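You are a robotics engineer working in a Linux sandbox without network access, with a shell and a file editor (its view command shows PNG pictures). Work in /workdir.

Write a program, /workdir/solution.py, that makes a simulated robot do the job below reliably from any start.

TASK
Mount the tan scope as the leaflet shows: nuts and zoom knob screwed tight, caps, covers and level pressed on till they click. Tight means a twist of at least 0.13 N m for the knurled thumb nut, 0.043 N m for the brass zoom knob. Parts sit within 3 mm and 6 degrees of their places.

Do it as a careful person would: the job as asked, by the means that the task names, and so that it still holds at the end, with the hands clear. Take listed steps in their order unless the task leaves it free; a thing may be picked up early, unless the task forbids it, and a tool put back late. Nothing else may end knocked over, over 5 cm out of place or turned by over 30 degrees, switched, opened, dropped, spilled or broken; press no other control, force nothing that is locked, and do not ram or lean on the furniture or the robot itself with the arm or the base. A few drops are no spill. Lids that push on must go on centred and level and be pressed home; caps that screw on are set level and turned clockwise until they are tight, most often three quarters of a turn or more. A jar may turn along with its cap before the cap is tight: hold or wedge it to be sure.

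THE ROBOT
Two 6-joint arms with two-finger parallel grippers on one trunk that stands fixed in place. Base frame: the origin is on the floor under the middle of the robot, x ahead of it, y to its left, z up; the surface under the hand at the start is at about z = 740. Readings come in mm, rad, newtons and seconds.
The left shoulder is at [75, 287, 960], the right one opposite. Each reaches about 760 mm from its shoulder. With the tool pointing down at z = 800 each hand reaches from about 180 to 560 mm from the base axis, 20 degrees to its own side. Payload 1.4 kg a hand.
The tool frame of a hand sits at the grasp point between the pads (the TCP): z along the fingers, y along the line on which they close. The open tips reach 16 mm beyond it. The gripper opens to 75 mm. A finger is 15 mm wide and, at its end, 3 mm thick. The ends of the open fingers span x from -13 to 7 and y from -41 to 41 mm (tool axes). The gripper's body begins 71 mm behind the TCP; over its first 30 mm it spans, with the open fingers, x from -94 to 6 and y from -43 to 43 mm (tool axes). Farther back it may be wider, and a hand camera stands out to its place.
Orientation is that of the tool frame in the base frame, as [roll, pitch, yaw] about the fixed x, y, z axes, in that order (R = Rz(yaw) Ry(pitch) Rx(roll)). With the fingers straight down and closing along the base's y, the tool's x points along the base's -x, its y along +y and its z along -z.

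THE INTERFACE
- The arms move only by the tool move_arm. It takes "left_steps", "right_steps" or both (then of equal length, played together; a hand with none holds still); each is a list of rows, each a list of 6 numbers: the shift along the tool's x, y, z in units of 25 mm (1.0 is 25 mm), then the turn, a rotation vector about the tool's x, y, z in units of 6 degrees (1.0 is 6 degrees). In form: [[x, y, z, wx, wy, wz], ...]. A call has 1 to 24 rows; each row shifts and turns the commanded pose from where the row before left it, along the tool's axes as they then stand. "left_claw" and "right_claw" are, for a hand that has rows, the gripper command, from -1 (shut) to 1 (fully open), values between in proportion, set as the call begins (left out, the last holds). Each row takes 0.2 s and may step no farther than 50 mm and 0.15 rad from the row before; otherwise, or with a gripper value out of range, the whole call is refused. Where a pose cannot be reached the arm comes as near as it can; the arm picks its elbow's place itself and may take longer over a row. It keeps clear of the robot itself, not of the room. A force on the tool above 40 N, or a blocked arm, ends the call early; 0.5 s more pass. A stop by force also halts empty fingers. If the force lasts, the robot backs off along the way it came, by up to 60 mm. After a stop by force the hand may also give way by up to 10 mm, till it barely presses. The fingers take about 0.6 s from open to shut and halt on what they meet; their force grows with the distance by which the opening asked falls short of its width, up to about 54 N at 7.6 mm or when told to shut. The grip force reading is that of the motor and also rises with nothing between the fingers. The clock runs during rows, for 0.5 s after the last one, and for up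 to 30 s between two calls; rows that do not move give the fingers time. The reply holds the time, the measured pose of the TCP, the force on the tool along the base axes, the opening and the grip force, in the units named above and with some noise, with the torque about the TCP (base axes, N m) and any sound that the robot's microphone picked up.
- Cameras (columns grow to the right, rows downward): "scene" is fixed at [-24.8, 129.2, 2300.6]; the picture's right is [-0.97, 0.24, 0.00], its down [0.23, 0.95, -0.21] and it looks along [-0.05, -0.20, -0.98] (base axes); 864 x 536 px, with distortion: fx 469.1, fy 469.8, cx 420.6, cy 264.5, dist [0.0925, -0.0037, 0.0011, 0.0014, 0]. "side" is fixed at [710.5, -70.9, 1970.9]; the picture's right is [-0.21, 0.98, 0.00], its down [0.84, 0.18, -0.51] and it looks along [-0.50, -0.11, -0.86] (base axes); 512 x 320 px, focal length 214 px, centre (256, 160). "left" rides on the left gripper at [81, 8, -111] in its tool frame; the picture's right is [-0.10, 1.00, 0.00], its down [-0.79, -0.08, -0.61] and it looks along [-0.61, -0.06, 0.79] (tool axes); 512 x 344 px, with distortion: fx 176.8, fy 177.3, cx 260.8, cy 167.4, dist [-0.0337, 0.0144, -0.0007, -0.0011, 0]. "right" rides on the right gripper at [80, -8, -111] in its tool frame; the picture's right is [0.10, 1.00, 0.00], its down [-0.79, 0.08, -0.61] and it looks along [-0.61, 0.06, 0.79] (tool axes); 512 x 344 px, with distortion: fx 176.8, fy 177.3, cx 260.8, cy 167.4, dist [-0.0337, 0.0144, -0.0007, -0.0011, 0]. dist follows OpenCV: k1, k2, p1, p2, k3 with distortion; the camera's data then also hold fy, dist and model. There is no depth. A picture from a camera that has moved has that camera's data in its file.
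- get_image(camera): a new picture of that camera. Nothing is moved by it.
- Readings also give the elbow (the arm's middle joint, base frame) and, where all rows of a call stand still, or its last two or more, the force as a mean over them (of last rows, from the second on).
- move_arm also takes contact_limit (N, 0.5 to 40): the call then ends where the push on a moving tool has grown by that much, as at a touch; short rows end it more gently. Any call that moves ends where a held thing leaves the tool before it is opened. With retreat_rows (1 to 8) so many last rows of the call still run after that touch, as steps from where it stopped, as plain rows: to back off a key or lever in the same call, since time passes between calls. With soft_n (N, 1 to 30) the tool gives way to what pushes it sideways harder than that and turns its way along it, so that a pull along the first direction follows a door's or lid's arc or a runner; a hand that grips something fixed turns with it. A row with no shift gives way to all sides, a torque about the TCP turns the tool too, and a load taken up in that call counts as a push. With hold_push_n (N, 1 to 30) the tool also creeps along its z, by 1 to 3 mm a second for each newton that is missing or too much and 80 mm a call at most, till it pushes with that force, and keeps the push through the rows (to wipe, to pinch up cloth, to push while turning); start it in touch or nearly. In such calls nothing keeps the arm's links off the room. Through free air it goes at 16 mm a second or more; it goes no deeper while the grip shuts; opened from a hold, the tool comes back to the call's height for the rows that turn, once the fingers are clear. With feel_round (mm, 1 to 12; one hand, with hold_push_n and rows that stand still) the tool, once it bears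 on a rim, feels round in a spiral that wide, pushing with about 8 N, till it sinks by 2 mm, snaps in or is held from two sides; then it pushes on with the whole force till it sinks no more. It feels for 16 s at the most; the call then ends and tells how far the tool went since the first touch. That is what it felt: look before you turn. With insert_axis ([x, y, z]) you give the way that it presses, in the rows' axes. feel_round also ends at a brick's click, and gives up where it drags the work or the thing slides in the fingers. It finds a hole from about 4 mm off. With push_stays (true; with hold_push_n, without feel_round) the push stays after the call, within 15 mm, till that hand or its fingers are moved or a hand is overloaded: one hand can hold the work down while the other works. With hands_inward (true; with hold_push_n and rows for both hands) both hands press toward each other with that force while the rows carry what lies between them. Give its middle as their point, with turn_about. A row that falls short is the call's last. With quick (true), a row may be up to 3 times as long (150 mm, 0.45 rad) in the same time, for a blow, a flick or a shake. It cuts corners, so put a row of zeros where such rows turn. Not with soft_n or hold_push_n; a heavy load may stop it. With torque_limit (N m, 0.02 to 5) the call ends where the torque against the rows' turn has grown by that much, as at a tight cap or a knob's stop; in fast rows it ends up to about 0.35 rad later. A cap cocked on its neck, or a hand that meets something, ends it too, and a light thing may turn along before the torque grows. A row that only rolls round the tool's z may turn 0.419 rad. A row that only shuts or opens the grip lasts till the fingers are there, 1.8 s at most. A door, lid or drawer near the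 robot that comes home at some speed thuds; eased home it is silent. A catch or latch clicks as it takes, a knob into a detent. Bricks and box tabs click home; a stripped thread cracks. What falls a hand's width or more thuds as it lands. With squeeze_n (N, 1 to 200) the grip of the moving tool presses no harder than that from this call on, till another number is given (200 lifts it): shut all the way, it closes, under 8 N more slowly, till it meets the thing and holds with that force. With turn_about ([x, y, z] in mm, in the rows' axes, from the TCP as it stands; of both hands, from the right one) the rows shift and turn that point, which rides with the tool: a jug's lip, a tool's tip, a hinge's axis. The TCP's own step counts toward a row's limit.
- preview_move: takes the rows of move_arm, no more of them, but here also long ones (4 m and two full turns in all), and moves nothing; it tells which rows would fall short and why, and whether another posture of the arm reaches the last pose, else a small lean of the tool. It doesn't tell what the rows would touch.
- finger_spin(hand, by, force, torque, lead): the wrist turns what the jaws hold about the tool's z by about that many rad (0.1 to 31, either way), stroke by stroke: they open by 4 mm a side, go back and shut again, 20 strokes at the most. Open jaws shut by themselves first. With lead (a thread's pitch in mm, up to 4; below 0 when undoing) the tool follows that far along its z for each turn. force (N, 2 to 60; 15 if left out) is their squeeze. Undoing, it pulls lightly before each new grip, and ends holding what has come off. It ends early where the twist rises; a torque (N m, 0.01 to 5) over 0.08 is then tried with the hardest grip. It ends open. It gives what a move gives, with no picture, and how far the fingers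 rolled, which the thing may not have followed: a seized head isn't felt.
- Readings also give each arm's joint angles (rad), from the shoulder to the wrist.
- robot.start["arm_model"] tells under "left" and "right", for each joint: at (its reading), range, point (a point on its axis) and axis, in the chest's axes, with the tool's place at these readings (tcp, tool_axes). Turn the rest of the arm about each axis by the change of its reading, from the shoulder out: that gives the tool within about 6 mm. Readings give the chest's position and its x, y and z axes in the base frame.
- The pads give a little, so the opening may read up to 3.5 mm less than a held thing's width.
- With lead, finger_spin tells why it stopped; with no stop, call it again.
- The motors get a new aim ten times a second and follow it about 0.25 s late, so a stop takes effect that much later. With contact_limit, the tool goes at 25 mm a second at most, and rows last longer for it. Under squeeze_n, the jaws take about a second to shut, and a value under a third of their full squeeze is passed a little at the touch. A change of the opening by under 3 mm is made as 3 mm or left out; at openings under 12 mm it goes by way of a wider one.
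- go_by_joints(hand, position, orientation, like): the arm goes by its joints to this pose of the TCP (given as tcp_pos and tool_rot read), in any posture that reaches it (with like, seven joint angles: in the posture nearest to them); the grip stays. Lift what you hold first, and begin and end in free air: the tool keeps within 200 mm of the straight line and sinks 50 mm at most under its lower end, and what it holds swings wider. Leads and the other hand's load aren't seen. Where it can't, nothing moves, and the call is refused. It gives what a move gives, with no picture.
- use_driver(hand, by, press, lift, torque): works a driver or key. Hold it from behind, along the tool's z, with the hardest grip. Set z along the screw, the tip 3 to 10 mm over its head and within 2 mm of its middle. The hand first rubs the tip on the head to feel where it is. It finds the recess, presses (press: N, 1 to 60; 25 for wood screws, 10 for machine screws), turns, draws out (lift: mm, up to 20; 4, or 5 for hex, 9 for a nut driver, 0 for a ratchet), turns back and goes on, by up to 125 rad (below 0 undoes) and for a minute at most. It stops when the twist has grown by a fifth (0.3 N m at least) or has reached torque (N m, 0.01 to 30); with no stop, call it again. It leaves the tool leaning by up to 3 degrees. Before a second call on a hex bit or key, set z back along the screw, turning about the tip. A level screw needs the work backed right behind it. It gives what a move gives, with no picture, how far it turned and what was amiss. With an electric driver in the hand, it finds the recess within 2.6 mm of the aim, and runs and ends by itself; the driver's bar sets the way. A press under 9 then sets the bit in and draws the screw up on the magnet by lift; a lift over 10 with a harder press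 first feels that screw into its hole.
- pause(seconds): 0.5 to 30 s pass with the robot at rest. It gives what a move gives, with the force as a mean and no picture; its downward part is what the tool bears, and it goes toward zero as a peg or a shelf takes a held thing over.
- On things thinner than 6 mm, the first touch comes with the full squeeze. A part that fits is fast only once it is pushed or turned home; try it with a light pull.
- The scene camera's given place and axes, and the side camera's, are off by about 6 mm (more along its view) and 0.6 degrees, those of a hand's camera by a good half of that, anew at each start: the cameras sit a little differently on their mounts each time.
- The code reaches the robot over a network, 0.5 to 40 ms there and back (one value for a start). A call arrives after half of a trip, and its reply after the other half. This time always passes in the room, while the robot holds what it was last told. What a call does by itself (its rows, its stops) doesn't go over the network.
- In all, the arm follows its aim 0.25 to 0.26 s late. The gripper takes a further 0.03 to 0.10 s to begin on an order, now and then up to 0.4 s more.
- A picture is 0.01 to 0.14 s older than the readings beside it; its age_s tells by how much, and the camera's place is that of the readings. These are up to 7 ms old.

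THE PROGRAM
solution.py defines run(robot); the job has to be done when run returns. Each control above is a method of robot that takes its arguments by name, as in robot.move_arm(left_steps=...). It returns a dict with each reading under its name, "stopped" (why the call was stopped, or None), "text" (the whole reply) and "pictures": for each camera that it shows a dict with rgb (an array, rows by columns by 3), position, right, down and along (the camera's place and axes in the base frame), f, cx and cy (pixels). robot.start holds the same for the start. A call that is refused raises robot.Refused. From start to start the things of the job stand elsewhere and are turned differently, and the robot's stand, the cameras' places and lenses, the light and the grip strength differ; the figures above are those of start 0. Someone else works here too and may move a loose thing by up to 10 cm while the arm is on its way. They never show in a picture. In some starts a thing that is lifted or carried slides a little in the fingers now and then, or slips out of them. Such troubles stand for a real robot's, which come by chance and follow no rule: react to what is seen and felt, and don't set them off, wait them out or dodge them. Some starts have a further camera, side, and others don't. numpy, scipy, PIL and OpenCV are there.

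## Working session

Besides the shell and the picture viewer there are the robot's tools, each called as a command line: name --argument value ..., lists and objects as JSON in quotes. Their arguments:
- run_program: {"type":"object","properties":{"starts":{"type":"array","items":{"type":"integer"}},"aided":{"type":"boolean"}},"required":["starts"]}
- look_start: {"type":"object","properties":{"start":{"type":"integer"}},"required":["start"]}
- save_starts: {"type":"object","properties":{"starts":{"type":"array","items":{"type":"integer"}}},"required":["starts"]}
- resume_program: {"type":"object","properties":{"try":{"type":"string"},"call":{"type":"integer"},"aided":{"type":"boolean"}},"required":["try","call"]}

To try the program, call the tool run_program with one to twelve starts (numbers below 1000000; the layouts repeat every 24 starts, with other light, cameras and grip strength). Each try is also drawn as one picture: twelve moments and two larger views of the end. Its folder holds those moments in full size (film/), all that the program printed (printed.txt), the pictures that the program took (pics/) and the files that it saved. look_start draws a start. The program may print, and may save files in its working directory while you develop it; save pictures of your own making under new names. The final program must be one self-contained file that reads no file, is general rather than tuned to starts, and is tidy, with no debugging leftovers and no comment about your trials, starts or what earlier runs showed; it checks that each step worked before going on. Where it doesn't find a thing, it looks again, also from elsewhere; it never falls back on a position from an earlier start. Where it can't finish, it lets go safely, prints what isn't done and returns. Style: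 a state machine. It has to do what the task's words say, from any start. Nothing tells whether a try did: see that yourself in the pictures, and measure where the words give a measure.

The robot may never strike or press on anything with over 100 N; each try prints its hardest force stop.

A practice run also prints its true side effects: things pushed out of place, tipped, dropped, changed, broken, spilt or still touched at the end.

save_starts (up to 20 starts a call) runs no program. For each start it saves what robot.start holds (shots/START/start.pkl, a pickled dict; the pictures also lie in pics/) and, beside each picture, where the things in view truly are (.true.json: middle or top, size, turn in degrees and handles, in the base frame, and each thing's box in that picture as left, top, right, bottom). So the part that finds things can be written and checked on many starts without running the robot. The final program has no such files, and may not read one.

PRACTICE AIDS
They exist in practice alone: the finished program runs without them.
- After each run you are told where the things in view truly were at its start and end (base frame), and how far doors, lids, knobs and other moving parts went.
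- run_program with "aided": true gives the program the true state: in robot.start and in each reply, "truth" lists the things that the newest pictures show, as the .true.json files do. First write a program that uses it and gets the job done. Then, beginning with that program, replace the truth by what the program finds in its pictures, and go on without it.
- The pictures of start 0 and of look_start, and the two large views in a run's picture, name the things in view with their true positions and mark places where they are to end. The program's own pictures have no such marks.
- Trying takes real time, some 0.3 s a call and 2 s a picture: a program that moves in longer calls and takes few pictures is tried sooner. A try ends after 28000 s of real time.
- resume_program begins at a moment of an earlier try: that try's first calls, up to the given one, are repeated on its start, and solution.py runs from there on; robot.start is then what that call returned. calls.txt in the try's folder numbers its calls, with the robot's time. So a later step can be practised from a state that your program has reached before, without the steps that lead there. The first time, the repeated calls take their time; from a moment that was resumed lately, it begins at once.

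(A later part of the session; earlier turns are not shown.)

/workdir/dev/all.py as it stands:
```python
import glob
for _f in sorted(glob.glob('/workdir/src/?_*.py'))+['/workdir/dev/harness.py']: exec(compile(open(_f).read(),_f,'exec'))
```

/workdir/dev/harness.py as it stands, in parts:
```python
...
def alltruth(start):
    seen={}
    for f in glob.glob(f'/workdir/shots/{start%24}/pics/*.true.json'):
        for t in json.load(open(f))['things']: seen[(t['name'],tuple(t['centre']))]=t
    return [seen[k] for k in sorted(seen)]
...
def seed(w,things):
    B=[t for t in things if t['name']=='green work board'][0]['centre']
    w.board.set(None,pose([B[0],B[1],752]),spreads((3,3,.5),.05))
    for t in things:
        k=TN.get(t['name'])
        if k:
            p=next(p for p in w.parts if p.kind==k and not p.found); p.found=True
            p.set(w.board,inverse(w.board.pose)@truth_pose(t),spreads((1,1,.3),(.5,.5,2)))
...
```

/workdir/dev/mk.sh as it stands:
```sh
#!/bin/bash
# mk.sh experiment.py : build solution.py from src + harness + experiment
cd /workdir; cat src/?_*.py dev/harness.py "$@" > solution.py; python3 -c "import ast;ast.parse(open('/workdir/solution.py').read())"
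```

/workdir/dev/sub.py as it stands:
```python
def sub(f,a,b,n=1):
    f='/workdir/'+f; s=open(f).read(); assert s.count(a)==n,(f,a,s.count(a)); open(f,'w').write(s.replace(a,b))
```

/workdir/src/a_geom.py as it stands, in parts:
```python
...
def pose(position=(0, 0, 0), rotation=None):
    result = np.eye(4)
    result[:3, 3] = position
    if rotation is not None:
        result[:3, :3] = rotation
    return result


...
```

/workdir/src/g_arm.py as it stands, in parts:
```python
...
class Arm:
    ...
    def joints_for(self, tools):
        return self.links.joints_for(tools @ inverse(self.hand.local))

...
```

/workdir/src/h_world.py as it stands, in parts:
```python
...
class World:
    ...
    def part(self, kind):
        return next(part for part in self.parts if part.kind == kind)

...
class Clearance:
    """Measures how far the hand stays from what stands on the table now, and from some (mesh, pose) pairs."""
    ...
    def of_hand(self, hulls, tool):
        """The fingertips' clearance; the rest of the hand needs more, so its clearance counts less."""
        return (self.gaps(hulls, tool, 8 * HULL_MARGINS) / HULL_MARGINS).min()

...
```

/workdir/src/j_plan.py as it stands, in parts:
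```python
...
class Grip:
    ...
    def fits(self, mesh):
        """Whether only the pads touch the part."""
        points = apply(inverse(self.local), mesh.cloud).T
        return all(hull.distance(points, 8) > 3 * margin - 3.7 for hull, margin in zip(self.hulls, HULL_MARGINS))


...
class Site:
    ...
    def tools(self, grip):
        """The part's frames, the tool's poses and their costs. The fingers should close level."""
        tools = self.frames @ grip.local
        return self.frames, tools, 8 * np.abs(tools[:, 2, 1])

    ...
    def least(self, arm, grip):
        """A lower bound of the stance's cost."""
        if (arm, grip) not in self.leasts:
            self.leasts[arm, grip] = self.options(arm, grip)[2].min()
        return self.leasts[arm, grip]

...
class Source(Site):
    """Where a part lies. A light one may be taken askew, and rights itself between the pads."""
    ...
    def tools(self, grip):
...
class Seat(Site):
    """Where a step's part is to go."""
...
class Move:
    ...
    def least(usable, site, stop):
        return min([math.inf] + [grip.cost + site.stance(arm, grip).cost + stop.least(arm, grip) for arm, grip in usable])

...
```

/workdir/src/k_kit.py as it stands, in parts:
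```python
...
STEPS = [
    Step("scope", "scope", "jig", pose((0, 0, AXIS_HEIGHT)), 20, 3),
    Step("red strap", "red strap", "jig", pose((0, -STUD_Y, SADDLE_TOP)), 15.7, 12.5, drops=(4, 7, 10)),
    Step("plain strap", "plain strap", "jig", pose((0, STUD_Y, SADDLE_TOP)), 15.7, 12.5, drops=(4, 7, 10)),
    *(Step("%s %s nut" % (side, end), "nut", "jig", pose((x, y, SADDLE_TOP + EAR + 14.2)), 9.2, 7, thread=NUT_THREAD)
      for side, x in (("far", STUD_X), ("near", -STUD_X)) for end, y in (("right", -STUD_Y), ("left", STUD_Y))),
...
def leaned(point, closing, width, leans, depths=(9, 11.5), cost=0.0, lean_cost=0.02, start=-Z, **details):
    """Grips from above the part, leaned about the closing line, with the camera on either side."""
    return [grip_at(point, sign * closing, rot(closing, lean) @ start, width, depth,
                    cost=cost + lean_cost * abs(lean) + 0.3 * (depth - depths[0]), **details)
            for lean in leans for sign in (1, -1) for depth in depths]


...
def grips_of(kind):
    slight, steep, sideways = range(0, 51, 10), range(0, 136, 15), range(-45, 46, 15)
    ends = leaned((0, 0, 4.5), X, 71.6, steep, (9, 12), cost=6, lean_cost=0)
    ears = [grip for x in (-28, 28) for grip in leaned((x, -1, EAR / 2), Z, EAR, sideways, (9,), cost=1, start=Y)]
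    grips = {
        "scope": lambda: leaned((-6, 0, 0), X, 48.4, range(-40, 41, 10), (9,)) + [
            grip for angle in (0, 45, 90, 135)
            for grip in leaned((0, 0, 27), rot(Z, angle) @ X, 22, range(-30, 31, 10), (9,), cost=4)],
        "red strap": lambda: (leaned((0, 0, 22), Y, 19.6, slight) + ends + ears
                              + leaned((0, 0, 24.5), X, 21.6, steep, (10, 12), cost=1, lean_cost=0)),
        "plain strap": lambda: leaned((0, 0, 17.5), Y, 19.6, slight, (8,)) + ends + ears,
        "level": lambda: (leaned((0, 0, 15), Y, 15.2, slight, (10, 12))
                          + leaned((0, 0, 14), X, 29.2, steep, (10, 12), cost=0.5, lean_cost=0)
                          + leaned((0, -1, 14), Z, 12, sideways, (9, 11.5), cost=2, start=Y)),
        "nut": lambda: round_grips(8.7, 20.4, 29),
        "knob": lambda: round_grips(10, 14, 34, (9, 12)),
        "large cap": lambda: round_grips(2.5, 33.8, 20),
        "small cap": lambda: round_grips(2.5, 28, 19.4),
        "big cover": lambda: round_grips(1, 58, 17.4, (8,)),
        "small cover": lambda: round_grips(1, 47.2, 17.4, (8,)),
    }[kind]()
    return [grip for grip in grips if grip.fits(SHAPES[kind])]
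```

```bash
cd /workdir && cat > /tmp/t.py <<'EOF'
exec(open('/workdir/dev/all.py').read())
class Fake:
    def __init__(s,start): s.start=pickle.load(open(f'/workdir/shots/{start}/start.pkl','rb'))
for st in (1,6,17):
    w=World(Fake(st)); seed(w,alltruth(st)); p=w.part('scope'); cl=Clearance(w,[p]); A=Source(cl,p); B=Seat(cl,STEPS[0],w.jig.pose@STEPS[0].seat); a=w.arms[0]
    for g in leaned((-6, 0, 0), X, 48.4, range(-40, 41, 10), (9,)):
        T=B.tools(g)[1][0]
        if T[1,0]>0: print(st,T[:3,2],T[:3,0],g.fits(p.mesh),'%.1f %.1f'%(A.least(a,g),B.least(a,g)),a.joints_for(A.tools(g)[1][0]),a.joints_for(T),'%.1f'%cl.of_hand(g.hulls,T))
EOF
python3 /tmp/t.py; grep -h "plan scope" runs/0*/log.txt
```

```text
1 [ 0.   -0.64 -0.77] [ 0.    0.77 -0.64] False 0.5 0.4 [-0.17  0.94  1.22  0.82 -0.69 -1.34] [-0.69  0.78  1.44  0.4  -0.52 -0.75] 8.0
1 [ 0.   -0.5  -0.87] [ 0.    0.87 -0.5 ] False 0.5 0.5 [-0.23  0.95  1.14  0.89 -0.51 -1.3 ] [-0.74  0.86  1.22  0.66 -0.38 -0.76] 8.0
1 [ 0.   -0.34 -0.94] [ 0.    0.94 -0.34] False 0.6 0.8 [-0.29  0.99  1.04  0.98 -0.34 -1.26] [-0.78  1.    0.93  0.94 -0.25 -0.76] 8.0
1 [ 0.   -0.17 -0.98] [ 0.    0.98 -0.17] True 0.8 inf [-0.35  1.06  0.9   1.1  -0.17 -1.21] [-0.83  1.35  0.23  1.41 -0.12 -0.74] 8.0
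1 [ 0.  0. -1.] [0. 1. 0.] True 2.0 inf [-0.41  1.18  0.68  1.25 -0.   -1.16] [-0.86  1.37 -0.02  1.52 -0.   -0.71] 8.0
1 [ 0.    0.17 -0.98] [0.   0.98 0.17] False inf inf [-0.47  1.43  0.2   1.54  0.16 -1.1 ] [-0.9   1.4  -0.27  1.62  0.11 -0.67] 8.0
1 [ 0.    0.34 -0.94] [0.   0.94 0.34] False inf inf [-0.51  1.46  0.06  1.6   0.3  -1.04] [-0.93  1.43 -0.54  1.73  0.21 -0.62] 2.4
1 [ 0.    0.5  -0.87] [0.   0.87 0.5 ] False inf inf [-0.55  1.5  -0.1   1.67  0.44 -0.96] [-0.95  1.48 -0.8   1.84  0.3  -0.56] -3.5
1 [ 0.    0.64 -0.77] [0.   0.77 0.64] False inf inf [-0.58  1.55 -0.27  1.76  0.57 -0.86] [-0.97  1.53 -1.05  1.96  0.37 -0.49] -5.7
6 [ 0.   -0.64 -0.77] [ 0.    0.77 -0.64] False 0.5 0.5 [-0.27  0.97  1.17  0.76 -0.67 -1.22] [-0.76  0.9   1.22  0.47 -0.48 -0.67] 8.0
6 [ 0.   -0.5  -0.87] [ 0.    0.87 -0.5 ] False 0.6 0.9 [-0.33  1.    1.05  0.88 -0.49 -1.19] [-0.8   1.03  0.91  0.78 -0.35 -0.69] 8.0
6 [ 0.   -0.34 -0.94] [ 0.    0.94 -0.34] False 0.9 inf [-0.39  1.07  0.88  1.02 -0.32 -1.16] [-0.85  1.35  0.21  1.26 -0.23 -0.7 ] 8.0
6 [ 0.   -0.17 -0.98] [ 0.    0.98 -0.17] True inf inf [-0.44  1.2   0.62  1.22 -0.16 -1.12] [-0.89  1.36 -0.06  1.39 -0.11 -0.68] 8.0
6 [ 0.  0. -1.] [0. 1. 0.] True inf inf [-0.49  1.41  0.16  1.47 -0.   -1.07] [-0.92  1.38 -0.34  1.5  -0.   -0.66] 8.0
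6 [ 0.    0.17 -0.98] [0.   0.98 0.17] False inf inf [-0.54  1.43  0.    1.54  0.15 -1.02] [-0.95  1.41 -0.63  1.62  0.1  -0.62] 8.0
6 [ 0.    0.34 -0.94] [0.   0.94 0.34] False inf inf [-0.58  1.47 -0.17  1.62  0.29 -0.96] [-0.97  1.44 -0.92  1.73  0.2  -0.57] 2.4
6 [ 0.    0.5  -0.87] [0.   0.87 0.5 ] False inf inf [-0.62  1.51 -0.36  1.7   0.42 -0.88] [-0.99  1.48 -1.21  1.85  0.28 -0.52] -3.5
6 [ 0.    0.64 -0.77] [0.   0.77 0.64] False inf inf [-0.65  1.56 -0.55  1.8   0.54 -0.79] [-1.01  1.53 -1.48  1.97  0.35 -0.45] -5.7
17 [ 0.   -0.64 -0.77] [ 0.    0.77 -0.64] False 2.1 0.4 [-0.06  1.22  0.66  1.18 -0.7  -1.49] [-0.55  0.84  1.32  0.55 -0.58 -0.91] 8.0
17 [ 0.   -0.5  -0.87] [ 0.    0.87 -0.5 ] False inf 0.6 [-0.12  1.23  0.59  1.22 -0.52 -1.43] [-0.6   0.91  1.12  0.77 -0.43 -0.91] 8.0
17 [ 0.   -0.34 -0.94] [ 0.    0.94 -0.34] False inf 1.1 [-0.18  1.3   0.43  1.32 -0.34 -1.38] [-0.65  1.04  0.84  1.02 -0.28 -0.9 ] 8.0
17 [ 0.   -0.17 -0.98] [ 0.    0.98 -0.17] True inf inf [-0.23  1.4   0.19  1.44 -0.17 -1.33] [-0.69  1.35  0.21  1.42 -0.13 -0.88] 8.0
17 [ 0.  0. -1.] [0. 1. 0.] True inf inf [-0.29  1.41  0.11  1.47  0.   -1.28] [-0.74  1.37 -0.01  1.52  0.   -0.84] 8.0
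17 [ 0.    0.17 -0.98] [0.   0.98 0.17] False inf inf [-0.34  1.43  0.01  1.51  0.17 -1.23] [-0.78  1.39 -0.24  1.61  0.13 -0.79] 8.0
17 [ 0.    0.34 -0.94] [0.   0.94 0.34] False inf inf [-0.39  1.46 -0.11  1.56  0.32 -1.16] [-0.81  1.43 -0.47  1.71  0.24 -0.74] 2.4
17 [ 0.    0.5  -0.87] [0.   0.87 0.5 ] False inf inf [-0.43  1.5  -0.24  1.62  0.47 -1.09] [-0.84  1.47 -0.71  1.81  0.35 -0.67] -3.5
17 [ 0.    0.64 -0.77] [0.   0.77 0.64] False inf inf [-0.46  1.55 -0.39  1.69  0.62 -1.  ] [-0.86  1.52 -0.94  1.93  0.44 -0.59] -5.7
plan scope left cost 1.7 [np.float64(0.6), np.float64(0.5)] 0.0s [ 0.01  0.86 -0.5   0.01 -0.5  -0.86] [ 0.    0.87 -0.5   0.   -0.5  -0.87]
  plan scope [110. 216.  35.] left Seat cost 5.5 (4.6 0.4 0.4) w 22 take z,x [ 0.36 -0.37 -0.86] [-0.59  0.62 -0.52] leave [ 0.35 -0.36 -0.87] [-0.6   0.63 -0.5 ] 1.5s
```

```bash
cd /workdir && python3 - <<'EOF'
exec(open('/workdir/dev/sub.py').read())
sub('src/j_plan.py','> 3 * margin - 3.7 for','> margin ** 2 - 1.9 for')
sub('src/k_kit.py','range(-30, 31, 10), (9,), cost=4)]','range(-30, 31, 10), (9,), cost=7)]')
sub('src/k_kit.py','X, 48.4, range(-40, 41, 10), (9,))','X, 48.4, range(-50, 51, 10), (9,))')
EOF
python3 dev/t14.py | cut -c1-75; dev/mk.sh dev/wrap.py
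```

```text
0 [430 -80]  | left 1.6 (0.6 0.5 0.5) z[ 0.   -0.5  -0.87] | left 8.4 (7.6 
1 [430 -80]  | left 1.6 (0.6 0.5 0.5) z[ 0.   -0.5  -0.87] | left 8.4 (7.6 
2 [430 -30]  | left 1.4 (0.4 0.5 0.5) z[ 0.   -0.34 -0.94] | left 8.3 (7.6 
3 [430  70]  | left 1.0 (0.0 0.5 0.4) z[ 0.  0. -1.] | left 8.1 (7.4 0.4 0.
4 [430 -30]  | left 1.4 (0.4 0.5 0.5) z[ 0.   -0.34 -0.94] | left 8.3 (7.6 
5 [430 -30]  | left 1.4 (0.4 0.5 0.5) z[ 0.   -0.34 -0.94] | left 8.3 (7.6 
6 [ 430 -130]  | left 2.1 (0.6 0.6 0.9) z[ 0.   -0.5  -0.87] | left 8.6 (7.
7 [380 -80]  | left 1.2 (0.4 0.4 0.5) z[ 0.   -0.34 -0.94] | left 8.2 (7.6 
8 [380  70]  | left 0.7 (0.0 0.3 0.3) z[ 0.  0. -1.] | left 7.7 (7.0 0.4 0.
9 [380 -30]  | left 1.0 (0.2 0.4 0.4) z[ 0.   -0.17 -0.98] | left 8.1 (7.4 
10 [ 380 -130]  | left 1.4 (0.6 0.4 0.5) z[ 0.   -0.5  -0.87] | left 8.3 (7
11 [430 -80]  | left 1.6 (0.6 0.5 0.5) z[ 0.   -0.5  -0.87] | left 8.4 (7.6
12 [430  20]  | left 1.2 (0.2 0.5 0.5) z[ 0.   -0.17 -0.98] | left 8.2 (7.4
13 [430  70]  | left 1.0 (0.0 0.5 0.4) z[ 0.  0. -1.] | left 8.1 (7.4 0.4 0
14 [ 380 -130]  | left 1.4 (0.6 0.4 0.5) z[ 0.   -0.5  -0.87] | left 8.3 (7
15 [ 430 -130]  | left 2.1 (0.6 0.6 0.9) z[ 0.   -0.5  -0.87] | left 8.7 (7
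16 [430 -80]  | left 1.6 (0.6 0.5 0.5) z[ 0.   -0.5  -0.87] | left 8.4 (7.6
17 [480 -30]  | none | left 8.5 (7.6 0.5 0.4) z[ 0.35 -0.35 -0.87]
18 [430 -80]  | left 1.6 (0.6 0.5 0.5) z[ 0.   -0.5  -0.87] | left 8.4 (7.6
19 [430  20]  | left 1.2 (0.2 0.5 0.5) z[ 0.   -0.17 -0.98] | left 8.2 (7.4
20 [430 -30]  | left 1.4 (0.4 0.5 0.5) z[ 0.   -0.34 -0.94] | left 8.3 (7.6
21 [480  20]  | none | left 8.4 (7.6 0.4 0.4) z[ 0.5  -0.   -0.87]
22 [430  70]  | left 1.0 (0.0 0.5 0.4) z[ 0.  0. -1.] | left 8.1 (7.4 0.4 0
23 [430 -80]  | left 1.6 (0.6 0.5 0.5) z[ 0.   -0.5  -0.87] | left 8.4 (7.6
```

run_program --starts '[1,2,7,8]' --aided true

```text
start 1: the program ran to its end; ended at 879 s after 613 calls; force stops 0; side effects: none; picture: runs/023_start1/film.png
truly, at the start (base frame, mm): tan scope middle [540.0, 135.0, 789.0], turned -90.0 degrees; plain ring strap middle [553.0, -84.0, 762.0], turned -178.0 degrees; ring strap with red seat middle [491.0, -254.0, 765.0], turned 4.0 degrees; knurled thumb nut middle [357.0, -60.0, 762.0], turned 103.0 degrees; knurled thumb nut middle [287.0, -225.0, 762.0], turned -31.0 degrees; knurled thumb nut middle [335.0, -427.0, 762.0], turned 100.0 degrees; knurled thumb nut middle [574.0, -206.0, 762.0], turned 53.0 degrees; red spirit level middle [443.0, -267.0, 761.0], turned -73.0 degrees; brass zoom knob middle [410.0, -450.0, 776.0], turned -90.0 degrees; large turret cap middle [317.0, 219.0, 762.0], turned 180.0 degrees; small turret cap middle [360.0, 201.0, 766.0], turned -90.0 degrees; big lens cover middle [356.0, -244.0, 781.0], turned 0.0 degrees; small lens cover middle [371.0, 284.0, 775.0], turned 0.0 degrees; scope mount jig middle [430.0, -80.0, 789.0], turned -90.0 degrees; green work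 board middle [430.0, -80.0, 761.0], turned -90.0 degrees
truly, at the end (base frame, mm): tan scope middle [430.0, -81.0, 815.0], turned -90.0 degrees; plain ring strap middle [430.0, -28.0, 821.0], turned 90.0 degrees; ring strap with red seat middle [429.0, -131.0, 824.0], turned 90.0 degrees; knurled thumb nut middle [400.0, -132.0, 832.0], turned 139.0 degrees; knurled thumb nut middle [458.0, -132.0, 832.0], turned 169.0 degrees; knurled thumb nut middle [459.0, -28.0, 832.0], turned 123.0 degrees; knurled thumb nut middle [574.0, -206.0, 762.0], turned 53.0 degrees; red spirit level middle [443.0, -267.0, 761.0], turned -73.0 degrees; brass zoom knob middle [410.0, -450.0, 776.0], turned -90.0 degrees; large turret cap middle [317.0, 219.0, 762.0], turned 180.0 degrees; small turret cap middle [360.0, 201.0, 766.0], turned -89.0 degrees; big lens cover middle [356.0, -244.0, 781.0], turned 0.0 degrees; small lens cover middle [371.0, 284.0, 775.0], turned 0.0 degrees; brass rod guide middle [565.0, 445.0, 767.0], turned -90.0 degrees; patch tin middle [565.0, 540.0, 767.0], turned -90.0 degrees
Trouble: no way to take the nut to its place
Trouble: no way to take the nut to its place
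Trouble: no way to take the nut to its place
Trouble: no way to take the nut to its place
Trouble: no way to take the nut to its place
Trouble: no way to take the nut to its place
Trouble: no way to take the nut to its place
Trouble: no way to take the nut to its place
Not done: near left nut
Not done: zoom knob
Not done: large cap
Not done: small cap
Not done: big cover
Not done: small cover
Not done: level

start 2: the program ran to its end; ended at 243 s after 210 calls; force stops 0; side effects: none; picture: runs/023_start2/film.png
truly, at the start (base frame, mm): tan scope middle [540.0, 185.0, 789.0], turned -90.0 degrees; plain ring strap middle [407.0, -266.0, 762.0], turned -179.0 degrees; ring strap with red seat middle [572.0, -38.0, 765.0], turned 141.0 degrees; knurled thumb nut middle [489.0, -278.0, 762.0], turned -65.0 degrees; knurled thumb nut middle [302.0, -1.0, 762.0], turned 64.0 degrees; knurled thumb nut middle [365.0, -377.0, 762.0], turned -26.0 degrees; knurled thumb nut middle [342.0, -143.0, 762.0], turned 19.0 degrees; red spirit level middle [440.0, -430.0, 761.0], turned 91.0 degrees; brass zoom knob middle [410.0, -400.0, 776.0], turned -90.0 degrees; large turret cap middle [460.0, 348.0, 762.0], turned -77.0 degrees; small turret cap middle [360.0, 251.0, 766.0], turned -90.0 degrees; big lens cover middle [356.0, -194.0, 781.0], turned 0.0 degrees; small lens cover middle [371.0, 334.0, 775.0], turned 0.0 degrees; scope mount jig middle [430.0, -30.0, 789.0], turned -90.0 degrees; green work board middle [430.0, -30.0, 761.0], turned -90.0 degrees
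truly, at the end (base frame, mm): tan scope middle [438.0, -28.0, 815.0], turned -95.0 degrees; plain ring strap middle [443.0, 26.0, 821.0], turned -95.0 degrees; ring strap with red seat middle [433.0, -78.0, 825.0], turned 85.0 degrees; knurled thumb nut middle [489.0, -278.0, 762.0], turned -65.0 degrees; knurled thumb nut middle [302.0, -1.0, 762.0], turned 64.0 degrees; knurled thumb nut middle [365.0, -377.0, 762.0], turned -26.0 degrees; knurled thumb nut middle [342.0, -143.0, 762.0], turned 19.0 degrees; red spirit level middle [440.0, -430.0, 761.0], turned 91.0 degrees; brass zoom knob middle [410.0, -400.0, 776.0], turned -90.0 degrees; large turret cap middle [460.0, 348.0, 762.0], turned -77.0 degrees; small turret cap middle [360.0, 251.0, 766.0], turned -90.0 degrees; big lens cover middle [356.0, -194.0, 781.0], turned 0.0 degrees; small lens cover middle [371.0, 334.0, 775.0], turned 0.0 degrees; brass rod guide middle [565.0, 495.0, 767.0], turned -90.0 degrees; patch tin middle [565.0, 590.0, 767.0], turned -90.0 degrees
Trouble: the plain strap can't be brought over its place
Trouble: the right arm was stopped on its way
Trouble: the right arm was stopped on its way
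Trouble: the right arm was stopped on its way
Trouble: the right arm was stopped on its way
Trouble: the right arm was stopped on its way
Trouble: the right arm was stopped on its way
Trouble: the right arm was stopped on its way
Trouble: the right arm was stopped on its way
Not done: far right nut
Not done: far left nut
Not done: near right nut
Not done: near left nut
Not done: zoom knob
Not done: large cap
Not done: small cap
Not done: big cover
Not done: small cover
Not done: level

start 7: the program ran to its end; ended at 100 s after 49 calls; force stops 0; side effects: none; picture: runs/023_start7/film.png
truly, at the start (base frame, mm): tan scope middle [490.0, 135.0, 789.0], turned -90.0 degrees; plain ring strap middle [463.0, -164.0, 762.0], turned -17.0 degrees; ring strap with red seat middle [248.0, -319.0, 765.0], turned -126.0 degrees; knurled thumb nut middle [274.0, -410.0, 762.0], turned 83.0 degrees; knurled thumb nut middle [250.0, -186.0, 762.0], turned -2.0 degrees; knurled thumb nut middle [449.0, -501.0, 762.0], turned 4.0 degrees; knurled thumb nut middle [321.0, -479.0, 762.0], turned -25.0 degrees; red spirit level middle [525.0, -121.0, 761.0], turned 39.0 degrees; brass zoom knob middle [360.0, -450.0, 776.0], turned -90.0 degrees; large turret cap middle [269.0, 174.0, 762.0], turned 0.0 degrees; small turret cap middle [310.0, 201.0, 766.0], turned -90.0 degrees; big lens cover middle [306.0, -244.0, 781.0], turned 0.0 degrees; small lens cover middle [321.0, 284.0, 775.0], turned 0.0 degrees; scope mount jig middle [380.0, -80.0, 789.0], turned -90.0 degrees; green work board middle [380.0, -80.0, 761.0], turned -90.0 degrees; scope leaflet middle [696.0, -87.0, 873.0], turned -84.0 degrees
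truly, at the end (base frame, mm): tan scope middle [451.0, 11.0, 776.0], turned -90.0 degrees; plain ring strap middle [486.0, -190.0, 762.0], turned -58.0 degrees; ring strap with red seat middle [248.0, -319.0, 765.0], turned -126.0 degrees; knurled thumb nut middle [274.0, -410.0, 762.0], turned 83.0 degrees; knurled thumb nut middle [250.0, -186.0, 762.0], turned -2.0 degrees; knurled thumb nut middle [449.0, -501.0, 762.0], turned 4.0 degrees; knurled thumb nut middle [321.0, -479.0, 762.0], turned -25.0 degrees; red spirit level middle [525.0, -121.0, 761.0], turned 39.0 degrees; brass zoom knob middle [360.0, -450.0, 776.0], turned -90.0 degrees; large turret cap middle [269.0, 174.0, 762.0], turned 0.0 degrees; small turret cap middle [310.0, 201.0, 766.0], turned -90.0 degrees; big lens cover middle [306.0, -244.0, 781.0], turned 0.0 degrees; small lens cover middle [321.0, 284.0, 775.0], turned 0.0 degrees; brass rod guide middle [515.0, 445.0, 767.0], turned -90.0 degrees; patch tin middle [515.0, 540.0, 767.0], turned -90.0 degrees; yellow spout cap middle [610.0, 465.0, 772.0], turned -90.0 degrees
Trouble: the left arm was stopped on its way
Trouble: no way to take the scope to its place
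Trouble: no way to take the scope to its place
Trouble: no way to take the scope to its place
Trouble: no way to take the scope to its place
Trouble: no way to take the scope to its place
Trouble: no way to take the scope to its place
Trouble: no way to take the scope to its place
Not done: scope
Not done: red strap
Not done: plain strap
Not done: far right nut
Not done: far left nut
Not done: near right nut
Not done: near left nut
Not done: zoom knob
Not done: large cap
Not done: small cap
Not done: big cover
Not done: small cover
Not done: level

start 8: the program ran to its end; ended at 354 s after 342 calls; force stops 0; side effects: none; picture: runs/023_start8/film.png
truly, at the start (base frame, mm): tan scope middle [490.0, 285.0, 789.0], turned -90.0 degrees; plain ring strap middle [245.0, -183.0, 762.0], turned -152.0 degrees; ring strap with red seat middle [472.0, -61.0, 765.0], turned -158.0 degrees; knurled thumb nut middle [536.0, 74.0, 762.0], turned -49.0 degrees; knurled thumb nut middle [447.0, -297.0, 762.0], turned 23.0 degrees; knurled thumb nut middle [378.0, -347.0, 762.0], turned -29.0 degrees; knurled thumb nut middle [438.0, -348.0, 762.0], turned 8.0 degrees; red spirit level middle [296.0, -263.0, 761.0], turned -61.0 degrees; brass zoom knob middle [360.0, -300.0, 776.0], turned -90.0 degrees; large turret cap middle [227.0, 67.0, 762.0], turned -65.0 degrees; small turret cap middle [310.0, 351.0, 766.0], turned -90.0 degrees; big lens cover middle [306.0, -94.0, 781.0], turned 0.0 degrees; small lens cover middle [321.0, 434.0, 775.0], turned 0.0 degrees; scope mount jig middle [380.0, 70.0, 789.0], turned -90.0 degrees; green work board middle [380.0, 70.0, 761.0], turned -90.0 degrees
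truly, at the end (base frame, mm): tan scope middle [380.0, 72.0, 815.0], turned -90.0 degrees; plain ring strap middle [380.0, 122.0, 821.0], turned -90.0 degrees; ring strap with red seat middle [380.0, 19.0, 825.0], turned -90.0 degrees; knurled thumb nut middle [434.0, -56.0, 762.0], turned 18.0 degrees; knurled thumb nut middle [447.0, -297.0, 762.0], turned 23.0 degrees; knurled thumb nut middle [378.0, -347.0, 762.0], turned -29.0 degrees; knurled thumb nut middle [438.0, -348.0, 762.0], turned 8.0 degrees; red spirit level middle [296.0, -263.0, 761.0], turned -61.0 degrees; brass zoom knob middle [360.0, -300.0, 776.0], turned -90.0 degrees; large turret cap middle [227.0, 67.0, 762.0], turned -65.0 degrees; small turret cap middle [310.0, 351.0, 766.0], turned -90.0 degrees; big lens cover middle [306.0, -94.0, 781.0], turned 0.0 degrees; small lens cover middle [321.0, 434.0, 775.0], turned 0.0 degrees; brass rod guide middle [515.0, 595.0, 767.0], turned -90.0 degrees; patch tin middle [515.0, 690.0, 767.0], turned -90.0 degrees; wooden rod handle middle [660.0, 545.0, 811.0], turned -90.0 degrees
Trouble: the fingers missed the nut
Trouble: the fingers missed the nut
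Trouble: the fingers missed the nut
Trouble: the fingers missed the nut
Trouble: the fingers missed the nut
Trouble: the fingers missed the nut
Trouble: the fingers missed the nut
Trouble: the fingers missed the nut
Not done: far right nut
Not done: far left nut
Not done: near right nut
Not done: near left nut
Not done: zoom knob
Not done: large cap
Not done: small cap
Not done: big cover
Not done: small cover
Not done: level
```

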